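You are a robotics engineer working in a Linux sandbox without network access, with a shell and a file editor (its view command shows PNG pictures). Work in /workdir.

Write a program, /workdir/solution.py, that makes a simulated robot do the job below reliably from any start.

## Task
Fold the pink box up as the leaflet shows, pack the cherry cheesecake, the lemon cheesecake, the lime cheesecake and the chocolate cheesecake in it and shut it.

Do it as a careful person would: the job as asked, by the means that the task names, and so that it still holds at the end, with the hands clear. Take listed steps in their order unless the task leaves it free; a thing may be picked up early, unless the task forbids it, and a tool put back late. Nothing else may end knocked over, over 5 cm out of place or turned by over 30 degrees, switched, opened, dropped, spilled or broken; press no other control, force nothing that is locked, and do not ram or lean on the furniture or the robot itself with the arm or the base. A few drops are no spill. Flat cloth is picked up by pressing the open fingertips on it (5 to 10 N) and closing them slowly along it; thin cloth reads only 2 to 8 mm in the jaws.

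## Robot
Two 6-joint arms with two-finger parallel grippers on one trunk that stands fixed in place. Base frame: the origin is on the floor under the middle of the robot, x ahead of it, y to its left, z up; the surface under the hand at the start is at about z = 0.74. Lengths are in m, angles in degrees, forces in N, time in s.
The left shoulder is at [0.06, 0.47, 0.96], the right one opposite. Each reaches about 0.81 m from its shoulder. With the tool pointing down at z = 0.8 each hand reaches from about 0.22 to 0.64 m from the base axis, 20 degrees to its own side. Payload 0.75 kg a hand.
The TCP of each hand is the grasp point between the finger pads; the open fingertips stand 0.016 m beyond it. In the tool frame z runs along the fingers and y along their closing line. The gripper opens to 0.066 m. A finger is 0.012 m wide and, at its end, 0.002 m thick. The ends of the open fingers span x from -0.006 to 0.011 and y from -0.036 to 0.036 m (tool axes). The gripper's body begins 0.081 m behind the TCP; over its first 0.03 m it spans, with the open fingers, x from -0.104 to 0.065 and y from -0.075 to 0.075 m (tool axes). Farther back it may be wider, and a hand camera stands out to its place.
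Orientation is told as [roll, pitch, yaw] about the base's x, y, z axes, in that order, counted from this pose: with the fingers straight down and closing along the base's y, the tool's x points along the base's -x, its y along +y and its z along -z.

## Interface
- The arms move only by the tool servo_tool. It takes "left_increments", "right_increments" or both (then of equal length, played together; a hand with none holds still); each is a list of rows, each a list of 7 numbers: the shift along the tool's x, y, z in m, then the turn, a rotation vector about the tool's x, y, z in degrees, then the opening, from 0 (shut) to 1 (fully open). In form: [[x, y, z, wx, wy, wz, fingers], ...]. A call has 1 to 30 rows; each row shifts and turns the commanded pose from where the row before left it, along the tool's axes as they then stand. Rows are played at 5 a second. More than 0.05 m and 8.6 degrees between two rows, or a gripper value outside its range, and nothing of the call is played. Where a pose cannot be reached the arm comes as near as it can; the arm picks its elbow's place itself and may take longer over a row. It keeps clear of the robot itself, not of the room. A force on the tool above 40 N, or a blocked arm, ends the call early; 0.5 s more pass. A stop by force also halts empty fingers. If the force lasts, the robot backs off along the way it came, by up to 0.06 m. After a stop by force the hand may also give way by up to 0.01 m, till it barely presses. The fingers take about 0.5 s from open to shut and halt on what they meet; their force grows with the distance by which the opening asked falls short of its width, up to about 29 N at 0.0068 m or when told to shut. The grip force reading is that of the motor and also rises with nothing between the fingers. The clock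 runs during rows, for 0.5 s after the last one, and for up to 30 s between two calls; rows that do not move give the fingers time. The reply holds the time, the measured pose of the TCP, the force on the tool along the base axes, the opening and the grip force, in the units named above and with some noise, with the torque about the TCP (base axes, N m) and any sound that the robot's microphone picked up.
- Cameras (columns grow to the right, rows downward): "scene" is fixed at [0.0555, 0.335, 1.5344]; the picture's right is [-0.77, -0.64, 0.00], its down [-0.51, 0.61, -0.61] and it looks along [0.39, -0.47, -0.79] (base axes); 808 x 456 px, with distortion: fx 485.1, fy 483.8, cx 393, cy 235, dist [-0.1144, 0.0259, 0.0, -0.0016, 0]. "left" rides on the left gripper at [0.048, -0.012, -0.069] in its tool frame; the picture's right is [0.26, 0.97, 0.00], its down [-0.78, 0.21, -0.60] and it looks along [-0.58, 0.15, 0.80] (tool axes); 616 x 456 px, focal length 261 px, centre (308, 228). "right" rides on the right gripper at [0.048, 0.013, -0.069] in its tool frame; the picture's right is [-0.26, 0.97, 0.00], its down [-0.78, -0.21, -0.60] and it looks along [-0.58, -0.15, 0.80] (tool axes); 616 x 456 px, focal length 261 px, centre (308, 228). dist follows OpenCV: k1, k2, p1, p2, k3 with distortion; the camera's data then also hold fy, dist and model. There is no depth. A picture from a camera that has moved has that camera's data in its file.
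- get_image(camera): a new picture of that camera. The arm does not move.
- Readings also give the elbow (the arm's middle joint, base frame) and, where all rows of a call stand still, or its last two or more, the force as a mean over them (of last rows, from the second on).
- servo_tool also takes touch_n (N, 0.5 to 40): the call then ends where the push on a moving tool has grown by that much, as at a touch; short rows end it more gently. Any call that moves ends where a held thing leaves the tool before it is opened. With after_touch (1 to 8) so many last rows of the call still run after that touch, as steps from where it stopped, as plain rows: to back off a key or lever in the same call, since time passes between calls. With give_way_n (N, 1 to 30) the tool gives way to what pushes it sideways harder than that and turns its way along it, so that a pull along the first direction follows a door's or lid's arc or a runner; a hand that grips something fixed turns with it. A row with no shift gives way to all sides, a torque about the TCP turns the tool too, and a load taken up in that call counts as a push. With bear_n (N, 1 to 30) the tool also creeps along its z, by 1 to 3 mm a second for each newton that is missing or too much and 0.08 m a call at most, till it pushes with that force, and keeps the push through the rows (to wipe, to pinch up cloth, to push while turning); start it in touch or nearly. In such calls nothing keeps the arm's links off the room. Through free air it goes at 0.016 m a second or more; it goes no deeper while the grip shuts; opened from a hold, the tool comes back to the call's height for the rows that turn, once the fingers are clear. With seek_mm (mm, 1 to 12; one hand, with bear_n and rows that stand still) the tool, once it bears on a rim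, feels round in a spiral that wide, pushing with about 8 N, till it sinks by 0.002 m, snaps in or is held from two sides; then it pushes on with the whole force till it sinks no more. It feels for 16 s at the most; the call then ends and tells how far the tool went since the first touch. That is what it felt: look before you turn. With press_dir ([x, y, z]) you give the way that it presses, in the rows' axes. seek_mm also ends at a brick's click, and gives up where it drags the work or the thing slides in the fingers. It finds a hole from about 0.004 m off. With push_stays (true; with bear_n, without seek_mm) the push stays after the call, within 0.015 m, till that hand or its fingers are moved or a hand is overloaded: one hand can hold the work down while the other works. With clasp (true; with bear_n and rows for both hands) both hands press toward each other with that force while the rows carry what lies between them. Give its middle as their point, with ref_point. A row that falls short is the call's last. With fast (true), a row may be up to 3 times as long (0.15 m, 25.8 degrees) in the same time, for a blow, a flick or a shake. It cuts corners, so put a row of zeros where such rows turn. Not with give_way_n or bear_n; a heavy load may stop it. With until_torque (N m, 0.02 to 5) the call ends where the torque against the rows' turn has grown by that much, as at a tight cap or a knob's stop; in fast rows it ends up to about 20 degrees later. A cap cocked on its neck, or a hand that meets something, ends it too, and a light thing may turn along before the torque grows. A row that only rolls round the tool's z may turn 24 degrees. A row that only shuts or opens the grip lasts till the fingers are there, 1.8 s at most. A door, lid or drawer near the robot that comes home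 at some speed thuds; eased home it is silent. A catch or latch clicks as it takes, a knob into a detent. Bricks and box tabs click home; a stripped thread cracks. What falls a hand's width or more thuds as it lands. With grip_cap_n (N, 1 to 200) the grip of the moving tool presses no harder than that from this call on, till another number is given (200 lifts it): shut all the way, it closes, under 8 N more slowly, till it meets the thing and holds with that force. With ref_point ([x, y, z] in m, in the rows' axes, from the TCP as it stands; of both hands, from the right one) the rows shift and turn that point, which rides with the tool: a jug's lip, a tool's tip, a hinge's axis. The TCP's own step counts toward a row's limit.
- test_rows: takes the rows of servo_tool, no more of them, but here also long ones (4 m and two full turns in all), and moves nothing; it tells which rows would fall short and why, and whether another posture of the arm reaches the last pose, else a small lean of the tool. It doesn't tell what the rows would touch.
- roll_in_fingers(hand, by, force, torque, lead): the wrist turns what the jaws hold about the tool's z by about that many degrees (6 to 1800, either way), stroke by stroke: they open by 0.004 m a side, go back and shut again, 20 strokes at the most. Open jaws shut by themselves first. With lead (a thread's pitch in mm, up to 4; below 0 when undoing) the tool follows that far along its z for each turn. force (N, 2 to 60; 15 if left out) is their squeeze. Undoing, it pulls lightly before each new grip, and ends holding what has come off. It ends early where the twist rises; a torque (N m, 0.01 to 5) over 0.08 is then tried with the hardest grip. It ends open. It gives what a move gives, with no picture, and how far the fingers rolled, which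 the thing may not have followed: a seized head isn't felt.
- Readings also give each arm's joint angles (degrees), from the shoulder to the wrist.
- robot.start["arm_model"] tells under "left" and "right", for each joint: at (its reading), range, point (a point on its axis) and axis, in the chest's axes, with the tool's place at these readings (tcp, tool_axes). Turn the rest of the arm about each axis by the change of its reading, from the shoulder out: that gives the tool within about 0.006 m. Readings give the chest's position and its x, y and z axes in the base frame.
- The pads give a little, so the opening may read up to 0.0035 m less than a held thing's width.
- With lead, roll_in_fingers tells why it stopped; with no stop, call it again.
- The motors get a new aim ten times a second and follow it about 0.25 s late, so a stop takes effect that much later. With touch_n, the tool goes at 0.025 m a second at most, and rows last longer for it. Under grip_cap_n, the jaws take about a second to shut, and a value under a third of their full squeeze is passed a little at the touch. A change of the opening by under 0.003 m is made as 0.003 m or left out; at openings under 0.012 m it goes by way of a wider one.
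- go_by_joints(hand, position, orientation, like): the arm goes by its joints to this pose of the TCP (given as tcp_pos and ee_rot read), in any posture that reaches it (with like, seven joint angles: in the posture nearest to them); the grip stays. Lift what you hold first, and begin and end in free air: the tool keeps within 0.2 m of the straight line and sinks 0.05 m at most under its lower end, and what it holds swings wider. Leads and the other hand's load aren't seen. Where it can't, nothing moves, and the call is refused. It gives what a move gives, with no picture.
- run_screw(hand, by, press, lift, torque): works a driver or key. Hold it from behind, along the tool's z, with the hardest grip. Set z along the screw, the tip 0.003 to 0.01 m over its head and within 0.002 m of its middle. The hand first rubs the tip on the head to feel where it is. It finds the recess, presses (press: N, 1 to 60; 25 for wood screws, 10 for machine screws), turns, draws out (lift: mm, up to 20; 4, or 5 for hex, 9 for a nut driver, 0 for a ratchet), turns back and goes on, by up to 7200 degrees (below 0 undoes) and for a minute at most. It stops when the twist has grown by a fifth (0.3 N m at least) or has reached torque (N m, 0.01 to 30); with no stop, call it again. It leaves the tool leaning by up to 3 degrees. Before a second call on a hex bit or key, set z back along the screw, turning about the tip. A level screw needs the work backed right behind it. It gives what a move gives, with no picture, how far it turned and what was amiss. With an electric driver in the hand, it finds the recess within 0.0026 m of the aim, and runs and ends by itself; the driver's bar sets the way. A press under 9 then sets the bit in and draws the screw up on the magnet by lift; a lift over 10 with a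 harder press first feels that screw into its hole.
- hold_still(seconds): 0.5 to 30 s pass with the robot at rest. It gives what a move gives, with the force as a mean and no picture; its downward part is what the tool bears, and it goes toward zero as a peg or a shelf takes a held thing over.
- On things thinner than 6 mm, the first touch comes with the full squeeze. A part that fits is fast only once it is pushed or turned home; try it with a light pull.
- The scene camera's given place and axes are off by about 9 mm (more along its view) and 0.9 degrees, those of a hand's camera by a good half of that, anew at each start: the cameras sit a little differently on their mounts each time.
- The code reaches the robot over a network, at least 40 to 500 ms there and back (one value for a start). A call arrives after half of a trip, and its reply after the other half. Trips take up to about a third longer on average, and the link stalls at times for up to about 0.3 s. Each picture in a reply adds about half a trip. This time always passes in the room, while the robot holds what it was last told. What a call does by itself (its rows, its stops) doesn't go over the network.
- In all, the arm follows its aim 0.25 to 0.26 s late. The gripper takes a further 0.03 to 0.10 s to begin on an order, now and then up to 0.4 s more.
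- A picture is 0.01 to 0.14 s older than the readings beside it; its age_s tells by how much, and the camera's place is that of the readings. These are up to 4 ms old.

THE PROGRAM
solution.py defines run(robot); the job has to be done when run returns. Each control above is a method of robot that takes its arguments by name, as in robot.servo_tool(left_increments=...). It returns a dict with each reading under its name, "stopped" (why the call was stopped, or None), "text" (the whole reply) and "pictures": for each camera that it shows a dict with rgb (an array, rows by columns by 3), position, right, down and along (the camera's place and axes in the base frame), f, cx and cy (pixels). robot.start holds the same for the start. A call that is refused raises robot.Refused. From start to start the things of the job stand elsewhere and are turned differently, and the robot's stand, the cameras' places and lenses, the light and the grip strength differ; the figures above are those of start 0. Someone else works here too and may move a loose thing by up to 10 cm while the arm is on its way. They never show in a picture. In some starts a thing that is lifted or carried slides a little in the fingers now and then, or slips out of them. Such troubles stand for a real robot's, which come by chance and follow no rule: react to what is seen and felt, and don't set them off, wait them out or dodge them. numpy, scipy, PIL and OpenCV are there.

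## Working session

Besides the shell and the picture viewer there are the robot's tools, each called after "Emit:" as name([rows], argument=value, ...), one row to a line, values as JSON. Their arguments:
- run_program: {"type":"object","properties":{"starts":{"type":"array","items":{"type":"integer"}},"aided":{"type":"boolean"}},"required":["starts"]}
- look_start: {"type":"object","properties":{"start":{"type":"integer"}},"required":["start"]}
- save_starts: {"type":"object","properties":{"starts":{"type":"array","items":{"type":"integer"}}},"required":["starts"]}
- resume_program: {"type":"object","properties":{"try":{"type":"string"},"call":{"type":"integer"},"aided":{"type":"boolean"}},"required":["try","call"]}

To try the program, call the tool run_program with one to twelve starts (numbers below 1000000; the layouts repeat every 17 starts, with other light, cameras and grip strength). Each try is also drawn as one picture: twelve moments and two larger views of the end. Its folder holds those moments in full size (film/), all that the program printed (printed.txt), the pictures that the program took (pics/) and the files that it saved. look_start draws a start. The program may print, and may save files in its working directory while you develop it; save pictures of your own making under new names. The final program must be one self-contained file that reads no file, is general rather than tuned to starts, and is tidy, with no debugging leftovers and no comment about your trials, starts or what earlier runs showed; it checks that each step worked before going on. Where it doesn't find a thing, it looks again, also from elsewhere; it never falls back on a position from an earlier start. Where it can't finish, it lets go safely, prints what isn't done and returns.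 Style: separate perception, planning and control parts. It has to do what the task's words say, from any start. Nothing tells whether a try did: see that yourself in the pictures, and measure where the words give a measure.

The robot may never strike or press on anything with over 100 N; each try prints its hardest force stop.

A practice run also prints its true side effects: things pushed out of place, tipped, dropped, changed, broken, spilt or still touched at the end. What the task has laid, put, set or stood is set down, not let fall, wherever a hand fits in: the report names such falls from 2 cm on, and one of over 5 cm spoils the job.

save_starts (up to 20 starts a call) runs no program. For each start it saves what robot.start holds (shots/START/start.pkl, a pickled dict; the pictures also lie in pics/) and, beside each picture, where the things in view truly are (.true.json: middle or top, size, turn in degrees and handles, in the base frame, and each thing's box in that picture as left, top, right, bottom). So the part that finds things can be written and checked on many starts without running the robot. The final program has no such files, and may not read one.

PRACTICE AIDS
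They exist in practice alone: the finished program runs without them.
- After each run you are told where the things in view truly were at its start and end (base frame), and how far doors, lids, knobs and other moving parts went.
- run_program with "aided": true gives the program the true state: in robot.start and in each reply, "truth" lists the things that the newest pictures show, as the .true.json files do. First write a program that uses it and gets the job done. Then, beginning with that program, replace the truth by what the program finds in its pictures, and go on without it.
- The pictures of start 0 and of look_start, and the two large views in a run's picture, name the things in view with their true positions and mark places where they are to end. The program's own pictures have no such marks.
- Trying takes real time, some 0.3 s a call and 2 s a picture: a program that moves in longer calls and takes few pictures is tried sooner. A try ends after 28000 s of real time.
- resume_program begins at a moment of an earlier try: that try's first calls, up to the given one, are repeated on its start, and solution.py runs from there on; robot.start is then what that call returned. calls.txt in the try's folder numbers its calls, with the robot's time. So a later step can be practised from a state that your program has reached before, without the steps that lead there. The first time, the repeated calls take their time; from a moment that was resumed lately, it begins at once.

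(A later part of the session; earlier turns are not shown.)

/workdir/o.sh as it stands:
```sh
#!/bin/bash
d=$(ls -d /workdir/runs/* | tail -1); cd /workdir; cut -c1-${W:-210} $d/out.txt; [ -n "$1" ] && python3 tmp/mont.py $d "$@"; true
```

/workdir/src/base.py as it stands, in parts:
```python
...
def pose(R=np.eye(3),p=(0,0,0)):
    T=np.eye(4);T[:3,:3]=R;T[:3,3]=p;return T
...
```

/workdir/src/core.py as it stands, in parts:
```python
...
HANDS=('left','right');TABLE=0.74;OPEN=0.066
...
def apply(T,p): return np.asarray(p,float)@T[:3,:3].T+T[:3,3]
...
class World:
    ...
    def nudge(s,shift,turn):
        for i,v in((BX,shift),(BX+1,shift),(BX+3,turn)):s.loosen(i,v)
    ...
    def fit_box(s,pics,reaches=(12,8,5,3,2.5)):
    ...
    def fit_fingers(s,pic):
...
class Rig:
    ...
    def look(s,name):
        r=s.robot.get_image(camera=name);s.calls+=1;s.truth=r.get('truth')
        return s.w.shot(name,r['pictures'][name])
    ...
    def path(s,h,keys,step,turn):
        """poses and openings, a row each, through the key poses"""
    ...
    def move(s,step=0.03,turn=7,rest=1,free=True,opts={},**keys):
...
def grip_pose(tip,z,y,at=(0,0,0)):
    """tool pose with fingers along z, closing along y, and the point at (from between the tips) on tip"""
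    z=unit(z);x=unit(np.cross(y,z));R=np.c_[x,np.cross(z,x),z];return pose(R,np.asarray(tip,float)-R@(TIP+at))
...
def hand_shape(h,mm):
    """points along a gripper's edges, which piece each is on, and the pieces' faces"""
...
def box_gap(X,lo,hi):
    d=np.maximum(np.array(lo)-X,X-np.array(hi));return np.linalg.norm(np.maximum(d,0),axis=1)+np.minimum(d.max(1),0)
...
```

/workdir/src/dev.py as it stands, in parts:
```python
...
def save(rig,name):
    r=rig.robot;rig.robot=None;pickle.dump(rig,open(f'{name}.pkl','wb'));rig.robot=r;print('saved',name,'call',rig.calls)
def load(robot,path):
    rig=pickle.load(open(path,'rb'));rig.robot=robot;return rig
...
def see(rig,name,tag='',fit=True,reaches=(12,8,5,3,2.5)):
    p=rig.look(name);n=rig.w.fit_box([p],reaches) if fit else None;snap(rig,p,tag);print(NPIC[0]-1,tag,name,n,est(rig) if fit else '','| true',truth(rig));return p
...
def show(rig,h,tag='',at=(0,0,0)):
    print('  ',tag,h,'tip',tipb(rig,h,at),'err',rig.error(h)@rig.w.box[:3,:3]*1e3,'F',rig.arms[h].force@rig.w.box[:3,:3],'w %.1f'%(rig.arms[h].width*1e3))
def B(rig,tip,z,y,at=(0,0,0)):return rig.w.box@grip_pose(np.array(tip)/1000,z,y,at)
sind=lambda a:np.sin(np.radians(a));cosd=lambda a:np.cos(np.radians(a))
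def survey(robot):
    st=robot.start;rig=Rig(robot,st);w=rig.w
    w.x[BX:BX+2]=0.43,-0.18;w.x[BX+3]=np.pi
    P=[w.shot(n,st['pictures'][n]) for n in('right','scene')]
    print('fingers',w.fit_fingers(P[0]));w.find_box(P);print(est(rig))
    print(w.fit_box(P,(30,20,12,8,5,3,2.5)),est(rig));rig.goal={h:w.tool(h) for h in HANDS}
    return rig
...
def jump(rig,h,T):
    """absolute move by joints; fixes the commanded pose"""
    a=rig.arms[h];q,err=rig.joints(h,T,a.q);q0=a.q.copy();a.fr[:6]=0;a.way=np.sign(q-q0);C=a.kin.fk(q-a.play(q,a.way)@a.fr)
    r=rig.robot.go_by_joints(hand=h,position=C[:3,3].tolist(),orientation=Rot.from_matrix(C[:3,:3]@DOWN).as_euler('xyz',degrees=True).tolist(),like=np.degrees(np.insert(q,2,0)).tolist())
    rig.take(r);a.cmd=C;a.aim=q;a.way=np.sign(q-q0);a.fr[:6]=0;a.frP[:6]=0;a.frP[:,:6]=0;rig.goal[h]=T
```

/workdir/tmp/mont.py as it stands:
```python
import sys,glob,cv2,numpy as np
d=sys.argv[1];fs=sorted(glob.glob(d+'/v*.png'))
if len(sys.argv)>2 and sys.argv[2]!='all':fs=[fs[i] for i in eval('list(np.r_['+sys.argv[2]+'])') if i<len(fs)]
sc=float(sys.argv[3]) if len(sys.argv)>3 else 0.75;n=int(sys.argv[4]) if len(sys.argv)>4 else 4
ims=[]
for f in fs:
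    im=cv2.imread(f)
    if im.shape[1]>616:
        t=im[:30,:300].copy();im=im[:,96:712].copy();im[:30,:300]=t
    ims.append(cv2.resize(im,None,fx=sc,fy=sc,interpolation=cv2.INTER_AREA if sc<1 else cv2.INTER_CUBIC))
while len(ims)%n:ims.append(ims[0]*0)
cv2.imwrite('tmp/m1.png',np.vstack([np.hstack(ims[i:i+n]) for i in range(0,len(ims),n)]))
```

Emit:
resume_program(try="015_start16", call=111, aided=true)

```text
start 16: the program ran to its end; ended at 312 s after 59 calls; force stops 1, the hardest at 40 N; side effects: none; picture: runs/016_start16/film.png
truly, at the start (base frame, m): pink box middle [0.397, -0.145, 0.741], turned -174.0 degrees; cherry cheesecake middle [0.29, 0.126, 0.762], turned -87.0 degrees; pink box inside top [0.397, -0.146, 0.743], turned -174.0 degrees; lemon cheesecake middle [0.37, 0.13, 0.762], turned -37.0 degrees; lime cheesecake middle [0.45, 0.133, 0.762], turned 13.0 degrees; chocolate cheesecake middle [0.529, 0.137, 0.762], turned 63.0 degrees; cake board middle [0.41, 0.132, 0.745], turned -87.0 degrees; pink box right front ear middle [0.281, -0.051, 0.741], turned to -0.0 degrees (shut 90.0, open 0.0); pink box inner wall middle [0.38, 0.014, 0.741], turned to 0.0 degrees (shut 90.0, open 0.0); pink box right side middle [0.292, -0.156, 0.741], turned to -0.0 degrees (shut 90.0, open 0.0); pink box front wall middle [0.386, -0.041, 0.741], turned to -0.0 degrees (shut 90.0, open 0.0); pink box wall top middle [0.383, -0.014, 0.741], turned to -0.0 degrees (shut 90.0, open 0.0); pink box left front ear middle [0.491, -0.029, 0.741], turned to -0.0 degrees (shut 90.0, open 0.0); cheesecloth middle [0.697, 0.195, 0.761], its own corners [[0.671, 0.182, 0.742], [0.653, 0.29, 0.765], [0.717, 0.218, 0.806], [0.768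, 0.074, 0.741]], 23% lying open; pink box right back ear middle [0.303, -0.258, 0.741], turned to 0.0 degrees (shut 90.0, open 0.0); pink box back wall middle [0.408, -0.248, 0.741], turned to -0.0 degrees (shut 90.0, open 0.0)
truly, at the end (base frame, m): pink box middle [0.468, -0.145, 0.742], turned 176.0 degrees; cherry cheesecake middle [0.29, 0.126, 0.762], turned -87.0 degrees; pink box inside top [0.468, -0.147, 0.743], turned 176.0 degrees; lemon cheesecake middle [0.37, 0.13, 0.762], turned -37.0 degrees; lime cheesecake middle [0.45, 0.133, 0.762], turned 13.0 degrees; chocolate cheesecake middle [0.529, 0.137, 0.762], turned 63.0 degrees; pink box right side middle [0.381, -0.139, 0.766], turned to 77.4 degrees (shut 90.0, open 0.0); pink box right front ear middle [0.388, -0.034, 0.765], turned to -1.2 degrees (shut 90.0, open 0.0); pink box right back ear middle [0.374, -0.242, 0.765], turned to 0.1 degrees (shut 90.0, open 0.0); pink box front wall middle [0.475, -0.042, 0.742], turned to 0.9 degrees (shut 90.0, open 0.0); pink box back wall middle [0.461, -0.249, 0.742], turned to -0.1 degrees (shut 90.0, open 0.0); cake board middle [0.41, 0.132, 0.745], turned -87.0 degrees; pink box wall top middle [0.477, -0.014, 0.742], turned to 0.1 degrees (shut 90.0, open 0.0); pink box inner wall middle [0.479, 0.014, 0.743], turned to -0.0 degrees (shut 90.0, open 0.0); pink box left side middle [0.574, -0.153, 0.742], turned to 0.7 degrees (shut 90.0, open 0.0); pink box right lid wing middle [0.358, -0.343, 0.742], turned to 0.3 degrees (shut 90.0, open 0.0)
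truly, parts that move: pink box right front ear turns from 90 (shut) to 0 (open) degrees: -0 at the start, -1.7 to -0 on the way, -1.2 at the end; pink box inner wall turns from 90 (shut) to 0 (open) degrees: 0 at the start, 0 to 0 on the way, -0 at the end; pink box right side turns from 90 (shut) to 0 (open) degrees: -0 at the start, -0 to 130.2 on the way, 77.4 at the end; pink box front wall turns from 90 (shut) to 0 (open) degrees: -0 at the start, -0 to 1.5 on the way, 0.9 at the end; pink box wall top turns from 90 (shut) to 0 (open) degrees: -0 at the start, -0.1 to 0.1 on the way, 0.1 at the end; pink box left front ear turns from 90 (shut) to 0 (open) degrees: -0 at the start, -0 to 1.3 on the way, 1.1 at the end; pink box right back ear turns from 90 (shut) to 0 (open) degrees: 0 at the start, 0 to 0.1 on the way, 0.1 at the end; pink box back wall turns from 90 (shut) to 0 (open) degrees: -0 at the start, -1.9 to 0.8 on the way, -0.1 at the end
```

```bash
cd /workdir; W=170 ./o.sh 1,2,3,4,17,18 0.6 3; tail -3 runs/016*/printed.txt
```

```text
  ! 160.8 ['right hand out of reach, approached as far as the arm can: row 11 (row 11: joint 2 at its end (1 is at the shoulder); short by 0.008 m and 0.0 degrees)']
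0  right None  | true box [0.458, -0.14, 0.741] 177.0 tilt 0 {'sideR': 52.0, 'sideL': 0.6, 'fearL': 0.6}
1  right (101, 114) est [0.4603, -0.1398] 177.4 {'sideR': 52.4} | true box [0.458, -0.14, 0.741] 177.0 tilt 0 {'sideR': 52.0, 'sideL': 0.6}
2  left (239, 275) est [0.4634, -0.143] 176.9 {'sideR': 51.5} | true box [0.458, -0.14, 0.741] 177.0 tilt 0 {'sideR': 52.0, 'sideL': 0.6}
saved a call 65
3  right (92, 117) est [0.464, -0.1426] 177.0 {'sideR': 51.5} | true box [0.458, -0.14, 0.741] 177.0 tilt 0 {'sideR': 52.0, 'sideL': 0.6}
   110 right tip [75.9  0.  18.4] err [ 1.3  0.  -1.9] F [5.4 3.7 1.7] w 2.1
4  right None  | true box [0.461, -0.142, 0.743] 177.0 tilt 1 {'sideR': 108.9, 'front': 0.6, 'back': -0.9, 'sideL': 0.6, 'fearL': 0.6}
5  right (96, 120) est [0.4642, -0.1434] 177.5 {'sideR': 59.3} | true box [0.459, -0.142, 0.741] 177.0 tilt 0 {'sideR': 58.2, 'front': 0.6, 'sideL': 0.6}
6  left (201, 243) est [0.4647, -0.1438] 177.0 {'sideR': 58.7} | true box [0.459, -0.142, 0.741] 177.0 tilt 0 {'sideR': 58.2, 'front': 0.6, 'sideL': 0.6}
7  right (88, 117) est [0.4648, -0.1437] 177.0 {'sideR': 58.7} | true box [0.459, -0.142, 0.741] 177.0 tilt 0 {'sideR': 58.2, 'front': 0.6, 'sideL': 0.6}
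   110 right tip [76.3 -0.  19.9] err [ 1.6 -0.  -0.3] F [5.1 4.  2.4] w 1.8
8  right None  | true box [0.461, -0.143, 0.743] 177.0 tilt 1 {'sideR': 109.0, 'front': 0.7, 'back': -1.1, 'sideL': 0.7, 'fearL': 0.7}
9  right (94, 118) est [0.4642, -0.144] 176.6 {'sideR': 61.0} | true box [0.458, -0.142, 0.742] 177.0 tilt 0 {'sideR': 60.8, 'front': 0.7, 'sideL': 0.7}
10  left (213, 242) est [0.466, -0.1442] 176.7 {'sideR': 59.7} | true box [0.458, -0.142, 0.742] 177.0 tilt 0 {'sideR': 60.8, 'front': 0.7, 'sideL': 0.7, 'fearL': 0.7}
11  right (95, 124) est [0.4661, -0.1442] 176.7 {'sideR': 59.7} | true box [0.458, -0.142, 0.742] 177.0 tilt 0 {'sideR': 60.8, 'front': 0.7, 'sideL': 0.7, 'fearL': 0.7}
   110 right tip [76.   0.4 20.4] err [1.3 0.4 0.1] F [6.2 4.6 1.5] w 1.8
12  right None  | true box [0.462, -0.144, 0.743] 177.0 tilt 1 {'sideR': 109.1, 'front': 0.8, 'back': -0.9, 'sideL': 0.7, 'fearL': 0.7}
13  right None  | true box [0.463, -0.144, 0.742] 177.0 tilt 0 {'sideR': 109.4, 'front': 0.7, 'back': -0.6, 'sideL': 0.7, 'fearL': 0.7}
14  right (91, 123) est [0.4662, -0.1454] 176.4 {'sideR': 63.8} | true box [0.46, -0.145, 0.742] 176.0 tilt 0 {'sideR': 64.2, 'front': 0.6, 'sideL': 0.7, 'fearL': 0.7}
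15  left (181, 219) est [0.4684, -0.1461] 176.3 {'sideR': 62.1} | true box [0.46, -0.145, 0.742] 176.0 tilt 0 {'sideR': 64.2, 'front': 0.6, 'sideL': 0.7}
16  right (77, 133) est [0.469, -0.1459] 176.3 {'sideR': 60.9} | true box [0.46, -0.145, 0.742] 176.0 tilt 0 {'sideR': 64.2, 'front': 0.6, 'sideL': 0.7}
   130 right tip [68.8  1.1 17.4] err [0.2 1.1 0.5] F [1.6 1.3 2.1] w 1.8
17  right None  | true box [0.466, -0.147, 0.743] 177.0 tilt 1 {'sideR': 129.8, 'fearR': -1.7, 'front': 1.4, 'back': -1.9, 'sideL': 0.7, 'fearL': 1.3}
18  right (80, 101) est [0.4702, -0.147] 176.8 {'sideR': 71.5} | true box [0.464, -0.146, 0.741] 176.0 tilt 0 {'sideR': 71.8, 'fearR': -1.4, 'front': 0.7, 'sideL': 0.7, '
19  left (190, 235) est [0.4712, -0.1476] 176.4 {'sideR': 71.4} | true box [0.464, -0.146, 0.741] 176.0 tilt 0 {'sideR': 71.8, 'fearR': -1.4, 'front': 0.7, 'sideL': 0.7, 
20  right (64, 125) est [0.4716, -0.1475] 176.4 {'sideR': 71.3} | true box [0.464, -0.146, 0.741] 176.0 tilt 0 {'sideR': 71.8, 'fearR': -1.4, 'front': 0.7, 'sideL': 0.7}
   130 right tip [67.8 -1.4 18.7] err [-0.8 -1.4  1.9] F [8.6 5.3 3.9] w 1.8
21  right None  | true box [0.468, -0.145, 0.743] 177.0 tilt 1 {'sideR': 129.9, 'fearR': -1.3, 'front': 1.0, 'back': -1.0, 'sideL': 0.7, 'fearL': 1.1}
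22  right None  | true box [0.469, -0.145, 0.741] 177.0 tilt 0 {'sideR': 130.2, 'fearR': -1.2, 'front': 0.9, 'sideL': 0.7, 'fearL': 1.1}
23  right (69, 96) est [0.4722, -0.1471] 176.4 {'sideR': 79.9} | true box [0.468, -0.145, 0.742] 176.0 tilt 0 {'sideR': 77.4, 'fearR': -1.2, 'front': 0.9, 'sideL': 0.7, '
24  left (200, 255) est [0.4745, -0.1468] 176.2 {'sideR': 79.1} | true box [0.468, -0.145, 0.742] 176.0 tilt 0 {'sideR': 77.4, 'fearR': -1.2, 'front': 0.9, 'sideL': 0.7, 
saved b call 117
```

```bash
cd /workdir; cat > tmp/an10.py <<'E'
import sys;sys.path.insert(0,'/workdir/src')
from dev import *
np.set_printoptions(precision=2,suppress=True,linewidth=200)
h='right';D=[];Tq=[];Q=[]
rig=pickle.load(open(f'runs/016_start16/b.pkl','rb'));k=rig.arms[h].kin
for l in rig.log[-32:]:
    q,cmd,F,M,way,fr=l[h];qc,e=k.ik(cmd,q);T,J,P=k.fk(q,True)
    D.append(np.degrees(qc-q));Tq.append(J.T@np.r_[F,M]);Q.append(np.degrees(q))
D=np.array(D);Tq=np.array(Tq)
for j in range(6):
    A=np.c_[np.radians(D[:,j]),np.ones(len(D))];c,*_=np.linalg.lstsq(A,Tq[:,j],rcond=None);print(h,j,'kp,b',c,'rms',np.std(A@c-Tq[:,j]).round(3),'range',D[:,j].min().round(2),D[:,j].max().round(2),Tq[:,j].min().round(2),Tq[:,j].max().round(2))
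print(np.c_[D,Tq][:14]);print(rig.last['text'][:900])
E
python3 tmp/an10.py
```

```text
right 0 kp,b [2.97 0.1 ] rms 0.321 range -0.32 14.57 -0.47 1.04
right 1 kp,b [-1.08  0.16] rms 0.495 range -48.15 0.11 -0.91 1.53
right 2 kp,b [0.98 0.32] rms 1.347 range -1.2 67.16 -2.09 2.07
right 3 kp,b [0.32 0.09] rms 0.167 range -23.62 0.28 -0.23 0.42
right 4 kp,b [-1.51  0.15] rms 0.83 range -59.51 0.5 -1.36 1.9
right 5 kp,b [-0.07  0.02] rms 0.031 range -4.41 11.3 -0.04 0.09
[[ 14.57 -48.15  67.16 -23.62 -59.51  11.3    0.82   0.95   2.07  -0.03   1.9    0.  ]
 [  2.05  -4.65   8.71  -0.1   -6.2   -4.41   0.38  -0.17  -2.09   0.15  -1.36  -0.  ]
 [  0.15   0.11  -0.1   -0.36  -0.2    0.19  -0.27  -0.91  -0.79  -0.23  -0.02  -0.  ]
 [ -0.32  -0.2   -0.82  -0.07  -0.38  -0.14  -0.11  -0.13   1.24   0.2    0.75   0.03]
 [ -0.11  -1.04  -0.71  -0.     0.31  -0.11  -0.15   0.43   0.86   0.13   0.27   0.01]
 [ -0.23  -0.24  -0.74   0.09   0.27  -0.04   0.6    0.11   1.54   0.23   1.     0.08]
 [  0.26  -2.03   0.34  -0.44  -0.32   0.49   0.26   0.04  -1.35  -0.14  -0.65   0.05]
 [  0.3   -2.32   0.27   0.1    0.33  -0.06   0.3    0.32  -1.18  -0.19  -0.87  -0.  ]
 [ -0.17  -0.21   0.17  -0.26  -0.36   0.32  -0.17  -0.89  -0.64  -0.17   0.06  -0.  ]
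 [ -0.25  -0.41  -0.71   0.12  -0.32  -0.14   0.05  -0.16   1.15   0.2    0.68   0.  ]
 [ -0.1   -0.69  -0.65  -0.12   0.07   0.04  -0.35   0.41   1.34   0.24   0.53   0.06]
 [ -0.28  -0.03  -1.07   0.03   0.5   -0.25   0.39  -0.2    1.42   0.15   1.05   0.09]
 [  0.12  -2.3    0.21  -0.11  -0.04   0.01   0.24   0.33  -1.39  -0.14  -0.76   0.04]
 [  0.34  -2.5    0.37   0.11   0.48  -0.01   0.24   0.63  -1.01  -0.14  -0.85  -0.01]]
t: 310.6
left_tcp_pos: [0.3201, 0.0503, 0.863]
left_ee_rot: [-1.2, -26.9, -83.2]
left_force: [-0.2, -0.4, 0.1]
left_wrist_torque: [0.01, 0.01, 0.0]
left_grip_width: 0.0661
left_grip_force: 0.1
left_joint angles: [52.4, 22.6, 0.0, 102.6, 25.9, 34.6, -50.0]
left_elbow: [0.164, 0.335, 1.2139]
right_tcp_pos: [0.3793, -0.1363, 0.8353]
right_ee_rot: [-6.2, 1.8, 87.4]
right_force: [-0.6, -0.4, -2.6]
right_wrist_torque: [0.09, -0.08, 0.01]
right_grip_width: 0.0329
right_grip_force: 0.0
right_joint angles: [48.8, 29.3, 0.0, 92.7, -7.3, 55.8, -34.8]
right_elbow: [0.1908, -0.3199, 1.1932]
right joints allow a turn about the tool's z of: [210.0, -140.0]
chest position: [0.0, -0.0, 0.96]
chest axes: [[1.0, 0.0, 0.0], [0.0, 1.0, 0.0], [0.0, 0.0, 1.0]]
stops so far: 2, the hardest at 46 N
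```

```bash
cd /workdir; cat > solution.py <<'E'
import sys;sys.path.insert(0,'/workdir/src')
from dev import *
def run(robot):
    rig=survey(robot);w=rig.w
    zl=(0,sind(35),-cosd(35));yl=(-1,0,0)
    jump(rig,'left',B(rig,(0,-150,110),(0,sind(25),-cosd(25)),yl));jump(rig,'right',B(rig,(0,100,170),(0,0,-1),(1,0,0)))
    p=rig.look('left');w.fit_fingers(p);w.fit_box([p],(40,30,20,12,8,5,3,2.5));see(rig,'right',reaches=(20,12,8,5,3,2.5))
    rig.log=[]
    for h,y0,z,y,Z,amp in(('right',30,(0,0,-1),(1,0,0),(15,-1,-6,-11),22),('left',-105,zl,yl,(15,-12,-30),40)):
        w.nudge(0.02,0.1);see(rig,h,reaches=(40,30,20,12,8,5,3));rig.move(**{h:B(rig,(0,y0,30),z,y)});see(rig,h)
        for zz in Z:
            rig.move(**{h:B(rig,(0,y0,zz),z,y)},step=0.006,free=False)
            for a in range(0,361,30):
                rig.move(**{h:B(rig,(amp*cosd(a),y0+amp*0.8*sind(a),zz),z,y)},step=0.008,free=False,rest=2)
                if a%180==0:show(rig,h,f'{zz} {a}')
        rig.move(**{h:B(rig,(0,y0,0),z,y)},step=0.008,free=False);rig.move(**{h:B(rig,(0,y0,150),z,y)})
    save(rig,'b')
E
cat > tmp/an10.py <<'E'
import sys;sys.path.insert(0,'/workdir/src')
from dev import *
np.set_printoptions(precision=2,suppress=True,linewidth=200)
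rig=pickle.load(open(sys.argv[1],'rb'))
for h in HANDS:
    D=[];Tq=[];Q=[];k=rig.arms[h].kin
    for l in rig.log:
        q,cmd,F,M,way,fr=l[h];qc,e=k.ik(cmd,q);T,J,P=k.fk(q,True)
        D.append(np.degrees(qc-q));Tq.append(J.T@np.r_[F,M]);Q.append(np.degrees(q))
    D=np.array(D)[1:];Tq=np.array(Tq)[1:];dq=np.diff(Q,axis=0)
    for j in range(6):
        u=np.abs(dq[:,j])>0.2;A=np.c_[-Tq[u,j],np.sign(dq[u,j]),np.ones(u.sum())];c,*_=np.linalg.lstsq(A,D[u,j],rcond=None)
        print(h,j,u.sum(),'kp %.0f'%(np.degrees(1)/c[0]),'band,bias',c[1:],'rms',np.std(A@c-D[u,j]).round(2),'tq',Tq[u,j].min().round(2),Tq[u,j].max().round(2))
E
```

```text
(no output)
```

Emit:
run_program(starts=[16], aided=true)

```text
start 16: the program ran to its end; ended at 183 s after 112 calls; force stops 0; side effects: none; picture: runs/017_start16/film.png
truly, at the start (base frame, m): pink box middle [0.397, -0.145, 0.741], turned -174.0 degrees; cherry cheesecake middle [0.29, 0.126, 0.762], turned -87.0 degrees; pink box inside top [0.397, -0.146, 0.743], turned -174.0 degrees; lemon cheesecake middle [0.37, 0.13, 0.762], turned -37.0 degrees; lime cheesecake middle [0.45, 0.133, 0.762], turned 13.0 degrees; chocolate cheesecake middle [0.529, 0.137, 0.762], turned 63.0 degrees; cake board middle [0.41, 0.132, 0.745], turned -87.0 degrees; pink box right front ear middle [0.281, -0.051, 0.741], turned to -0.0 degrees (shut 90.0, open 0.0); pink box inner wall middle [0.38, 0.014, 0.741], turned to 0.0 degrees (shut 90.0, open 0.0); pink box right side middle [0.292, -0.156, 0.741], turned to -0.0 degrees (shut 90.0, open 0.0); pink box front wall middle [0.386, -0.041, 0.741], turned to -0.0 degrees (shut 90.0, open 0.0); pink box wall top middle [0.383, -0.014, 0.741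], turned to -0.0 degrees (shut 90.0, open 0.0); pink box left front ear middle [0.491, -0.029, 0.741], turned to -0.0 degrees (shut 90.0, open 0.0); cheesecloth middle [0.697, 0.195, 0.761], its own corners [[0.671, 0.182, 0.742], [0.653, 0.29, 0.765], [0.717, 0.218, 0.806], [0.768, 0.074, 0.741]], 23% lying open; pink box right back ear middle [0.303, -0.258, 0.741], turned to 0.0 degrees (shut 90.0, open 0.0); pink box back wall middle [0.408, -0.248, 0.741], turned to -0.0 degrees (shut 90.0, open 0.0)
truly, at the end (base frame, m): pink box middle [0.406, -0.141, 0.742], turned -177.0 degrees; cherry cheesecake middle [0.29, 0.126, 0.762], turned -87.0 degrees; pink box inside top [0.406, -0.142, 0.743], turned -177.0 degrees; lemon cheesecake middle [0.37, 0.13, 0.762], turned -37.0 degrees; lime cheesecake middle [0.45, 0.133, 0.762], turned 13.0 degrees; chocolate cheesecake middle [0.529, 0.137, 0.762], turned 63.0 degrees; pink box wall top middle [0.4, -0.009, 0.742], turned to 1.2 degrees (shut 90.0, open 0.0); pink box front wall middle [0.401, -0.037, 0.742], turned to 0.0 degrees (shut 90.0, open 0.0); pink box inner wall middle [0.399, 0.018, 0.742], turned to 0.1 degrees (shut 90.0, open 0.0); pink box left front ear middle [0.507, -0.031, 0.742], turned to 0.2 degrees (shut 90.0, open 0.0); pink box right front ear middle [0.295, -0.041, 0.742], turned to 0.2 degrees (shut 90.0, open 0.0); pink box back wall middle [0.411, -0.244, 0.742], turned to -0.0 degrees (shut 90.0, open 0.0); pink box left side middle [0.512, -0.136, 0.742], turned to 0.2 degrees (shut 90.0, open 0.0); cake board middle [0.41, 0.132, 0.745], turned -87.0 degrees; pink box right side middle [0.3, -0.146, 0.742], turned to 0.2 degrees (shut 90.0, open 0.0); pink box right back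 ear middle [0.305, -0.249, 0.742], turned to 0.2 degrees (shut 90.0, open 0.0)
truly, parts that move: pink box right front ear turns from 90 (shut) to 0 (open) degrees: -0 at the start, -0 to 0.2 on the way, 0.2 at the end; pink box inner wall turns from 90 (shut) to 0 (open) degrees: 0 at the start, 0 to 0.1 on the way, 0.1 at the end; pink box right side turns from 90 (shut) to 0 (open) degrees: -0 at the start, -0 to 0.3 on the way, 0.2 at the end; pink box front wall turns from 90 (shut) to 0 (open) degrees: -0 at the start, -0 to 0.9 on the way, 0 at the end; pink box wall top turns from 90 (shut) to 0 (open) degrees: -0 at the start, -0 to 1.4 on the way, 1.2 at the end; pink box left front ear turns from 90 (shut) to 0 (open) degrees: -0 at the start, -0 to 0.2 on the way, 0.2 at the end; pink box right back ear turns from 90 (shut) to 0 (open) degrees: 0 at the start, 0 to 0.2 on the way, 0.2 at the end; pink box back wall turns from 90 (shut) to 0 (open) degrees: -0 at the start, -0.2 to 0.2 on the way, -0 at the end
```

```bash
cd /workdir; W=120 ./o.sh; python3 tmp/an10.py runs/017_start16/b.pkl
```

```text
fingers 0.9736842105263158
est [0.4146, -0.1625] 185.5 {}
(563, 620) est [0.3965, -0.1397] 185.8 {}
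0  right (207, 231) est [0.4004, -0.1432] 185.7 {} | true box [0.397, -0.145, 0.741] -174.0 tilt 0 {}
1  right (210, 232) est [0.4002, -0.1431] 185.7 {} | true box [0.397, -0.145, 0.741] -174.0 tilt 0 {}
2  right (85, 108) est [0.3999, -0.1432] 185.7 {} | true box [0.397, -0.145, 0.741] -174.0 tilt 0 {}
   15 0 right tip [24.3 31.7  9.1] err [ 2.3  1.7 -5.9] F [-4.5 -2.9 -2.5] w 66.1
   15 180 right tip [-21.2  30.6  12.2] err [ 0.8  0.6 -2.8] F [4.8 3.8 1.2] w 66.1
   15 360 right tip [22.8 31.4  9.3] err [ 0.8  1.4 -5.7] F [-4.4 -3.7 -2.5] w 66.1
   -1 0 right tip [14.1 27.3  4.1] err [-7.9 -2.7  5.1] F [-7.5 -2.3  6.7] w 65.5
   -1 180 right tip [-23.4  31.9   3.6] err [-1.4  1.9  4.6] F [ 7.8  8.  13.3] w 66.1
   -1 360 right tip [18.7 25.8  4. ] err [-3.3 -4.2  5. ] F [-5.3 -6.3  5.2] w 65.8
   -6 0 right tip [11.7 27.4  4.6] err [-10.3  -2.6  10.6] F [-8.4 -3.7  8.6] w 65.5
   -6 180 right tip [-25.2  29.6   3.6] err [-3.2 -0.4  9.6] F [ 9.9  8.2 18.2] w 66.1
   -6 360 right tip [16.5 22.1  4.5] err [-5.5 -7.9 10.5] F [-6.2 -7.2  8.7] w 65.5
   -11 0 right tip [ 8.  24.   5.2] err [-14.   -6.   16.2] F [-9.6 -4.8 12.9] w 65.1
   -11 180 right tip [-24.5  29.4   4.1] err [-2.5 -0.6 15.1] F [12.6  9.9 24.4] w 66.1
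   -11 360 right tip [11.6 19.3  4.9] err [-10.4 -10.7  15.9] F [-7.  -7.9 12.1] w 65.5
3  left (247, 280) est [0.4155, -0.1387] 180.5 {} | true box [0.413, -0.14, 0.742] -179.0 tilt 0 {}
4  left (134, 172) est [0.4166, -0.1398] 180.4 {} | true box [0.413, -0.14, 0.742] -179.0 tilt 0 {}
   15 0 left tip [  41.8 -108.1    6.5] err [ 1.8 -3.1 -8.5] F [-4.2  4.5 -2.2] w 66.1
   15 180 left tip [ -37.9 -105.9    6.6] err [ 2.1 -0.9 -8.4] F [-5.7  6.7 -1.6] w 66.1
   15 360 left tip [  38.7 -105.    12.1] err [-1.3 -0.  -2.9] F [ 3.2 -4.2  2. ] w 66.1
   -12 0 left tip [ 24.7 -99.6   6.6] err [-15.3   5.4  18.6] F [-8.2  3.1  9.1] w 65.5
   -12 180 left tip [-36.5 -90.2   6.5] err [ 3.5 14.8 18.5] F [-2.4  9.1  8.7] w 66.1
   -12 360 left tip [  23.8 -101.5    6.8] err [-16.2   3.5  18.8] F [ 0.5 -9.7 17.2] w 65.8
   -30 0 left tip [ 17.3 -94.    7.1] err [-22.7  11.   37.1] F [-9.9  4.5 15.4] w 64.8
   -30 180 left tip [-35.5 -81.1   7. ] err [ 4.5 23.9 37. ] F [-0.9 10.5 14.3] w 66.1
   -30 360 left tip [ 12.9 -97.2   7.3] err [-27.1   7.8  37.3] F [  0.8 -13.8  25.2] w 65.5
saved b call 110
left 0 42 kp 176 band,bias [ 0.15 -0.01] rms 0.19 tq -5.27 5.71
left 1 44 kp 206 band,bias [ 0.89 -1.52] rms 0.41 tq -12.68 6.13
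left 2 45 kp 282 band,bias [ 0.15 -0.44] rms 0.32 tq -8.63 3.28
left 3 43 kp 72 band,bias [ 0.23 -0.01] rms 0.37 tq -0.66 2.37
left 4 42 kp 373 band,bias [0.18 0.06] rms 0.27 tq -2.25 2.3
left 5 44 kp 14 band,bias [0.3  0.13] rms 0.42 tq -0.06 0.48
right 0 53 kp 158 band,bias [ 0.15 -0.04] rms 0.1 tq -2.72 3.64
right 1 58 kp 210 band,bias [ 0.82 -1.2 ] rms 0.2 tq -8.18 1.66
right 2 58 kp 316 band,bias [ 0.14 -0.29] rms 0.2 tq -6.76 2.1
right 3 27 kp 85 band,bias [0.06 0.04] rms 0.14 tq -0.92 1.6
right 4 58 kp 147 band,bias [ 0.51 -0.07] rms 0.24 tq -1.77 3.94
right 5 54 kp 12 band,bias [ 0.06 -0.03] rms 0.27 tq -0.24 0.22
```

```bash
cd /workdir; cat > tmp/scan1.py <<'E'
import sys,json;sys.path.insert(0,'/workdir/src')
from dev import *
st=pickle.load(open('shots/16/start.pkl','rb'));K={h:Kin(st,h) for h in HANDS};print(np.degrees(K['right'].lim).round().tolist())
P=np.load('tmp/poses.npy')
for s in range(17):
    T={}
    for c in('scene','left','right'):
        j=json.load(open(f'shots/{s}/pics/000_{c}.true.json'));j=j if isinstance(j,list) else j.get('things',j)
        for t in j:T[t['name']]=t
    b=T.get('cake board');l=[v for k,v in T.items() if 'leaf' in k or 'card' in k]
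    print(s,P[s,:2].round(3).tolist(),round(np.degrees(P[s,2])%360),'board',b and (b['centre'][:2],b['yaw']),[(v['centre'],v.get('yaw')) for v in l])
print(list(T))
def ok(h,T):
    k=K[h];best=9
    for seed in(k.q0,k.q0+[0,0,0,0,0,-1.5],k.q0+[0,0,0,0,0,1.5],k.q0+[0,0,0,0,0,-3]):
        q,e=k.ik(T,seed)
        if e<1e-4:return q
def maxtilt(bx,by,yaw,s,y,xa,g):
    Bx=pose(rot([0,0,np.radians(yaw)]),[bx,by,TABLE]);q=None;out=-1
    for a in range(0,56,5):
        T=Bx@grip_pose(np.array([s*xa,y,3])/1000,(s*sind(a),0,-cosd(a)),(g*cosd(a),0,g*s*sind(a)),(0,-g*s*(0.032-a*0.0005),0))
        if q is None:q=ok('right',T);e=0 if q is not None else 1
        else:q,e=K['right'].ik(T,q)
        if e>1e-4 or (np.minimum(q-K['right'].lim[:,0],K['right'].lim[:,1]-q)<np.radians(3)).any() or np.linalg.norm(K['right'].fk(q,True)[2][4]-K['right'].pt[1])>0.598:break
        if box_gap(apply(T,hand_shape('right',60)[0]),(-.3,-.6,0),(0.18,.6,.833)).min()<0.012:break
        out=a
    return out
for name,s,y,xa in(('sideR',1,40,64),('sideL',-1,40,64),('wingR',1,200,55),('wingL',-1,200,55)):
    print(name)
    for by in(-0.09,-0.18,-0.27):
        print('  by',by,' | '.join(' '.join('%2d/%2d'%tuple(maxtilt(bx,by,yaw,s,y,xa,g) for g in(1,-1)) for bx in(0.36,0.41,0.46,0.52)) for yaw in(155,180,205)))
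E
python3 tmp/scan1.py
```

```text
[[-175.0, 175.0], [-104.0, 70.0], [2.0, 178.0], [-175.0, 175.0], [-105.0, 126.0], [-175.0, 175.0]]
0 [0.458, -0.188] 162 board ([0.418, 0.127], -110.0) []
1 [0.435, -0.234] 168 board ([0.48, 0.083], -92.0) []
2 [0.412, -0.209] 155 board None []
3 [0.395, -0.093] 195 board ([0.43, 0.152], 76.0) []
4 [0.416, -0.178] 192 board ([0.499, 0.074], 82.0) []
5 [0.499, -0.268] 184 board ([0.413, 0.04], -99.0) []
6 [0.414, -0.237] 155 board None []
7 [0.418, -0.184] 168 board ([0.398, 0.116], -80.0) []
8 [0.498, -0.206] 194 board ([0.444, 0.098], -92.0) []
9 [0.382, -0.115] 165 board None []
10 [0.397, -0.239] 168 board None []
11 [0.373, -0.142] 181 board ([0.42, 0.166], -97.0) []
12 [0.522, -0.201] 168 board None []
13 [0.401, -0.135] 169 board ([0.445, 0.173], 85.0) []
14 [0.36, -0.215] 167 board ([0.425, 0.052], 63.0) []
15 [0.42, -0.208] 205 board ([0.416, 0.068], -85.0) []
16 [0.397, -0.144] 186 board ([0.41, 0.132], -87.0) []
['pink box', 'cherry cheesecake', 'pink box inside', 'lemon cheesecake', 'lime cheesecake', 'chocolate cheesecake', 'cake board', 'pink box right front ear', 'pink box inner wall', 'pink box right side', 'pink box front wall', 'pink box wall top', 'pink box left front ear', 'cheesecloth', 'pink box right back ear', 'pink box back wall']
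sideR
  by -0.09 -1/-1 55/-1 50/50 30/35 | -1/-1 50/50 40/40 25/25 | 50/50 40/40 30/30 20/20
  by -0.18 -1/-1 55/55 55/55 45/45 | -1/-1 55/55 50/50 35/35 | 55/55 55/55 45/45 30/30
  by -0.27 -1/-1 55/55 55/55 55/55 | -1/-1 55/55 55/55 45/45 | 55/55 55/55 55/55 40/40
sideL
  by -0.09 55/10 55/15 55/20 -1/-1 | 55/25 55/30 -1/-1 -1/-1 | 55/30 -1/-1 -1/-1 -1/-1
  by -0.18 55/15 55/15 55/20 55/25 | 55/25 55/25 55/30 -1/-1 | 55/30 55/30 55/35 -1/-1
  by -0.27 55/15 55/20 55/20 55/25 | 55/20 55/25 55/30 55/35 | 55/55 55/55 35/50 -1/-1
wingR
  by -0.09 -1/-1 -1/-1 55/55 55/55 | 55/55 55/55 55/55 40/40 | 55/55 45/45 35/35 20/20
  by -0.18 -1/-1 -1/-1 55/55 55/55 | 55/55 55/55 55/55 45/45 | 55/55 50/50 40/40 25/25
  by -0.27 -1/-1 -1/-1 55/55 55/55 | 55/55 55/55 55/55 50/50 | 55/55 55/55 45/45 30/30
wingL
  by -0.09 40/10 55/10 55/15 55/20 | 55/20 55/25 55/30 55/35 | 55/55 55/55 -1/-1 -1/-1
  by -0.18 40/10 55/15 55/20 55/20 | 55/20 55/25 55/30 55/35 | 30/55 30/55 35/55 -1/-1
  by -0.27 40/15 55/15 55/20 55/25 | 55/55 55/55 55/55 55/55 | 25/55 30/55 35/55 -1/-1
```

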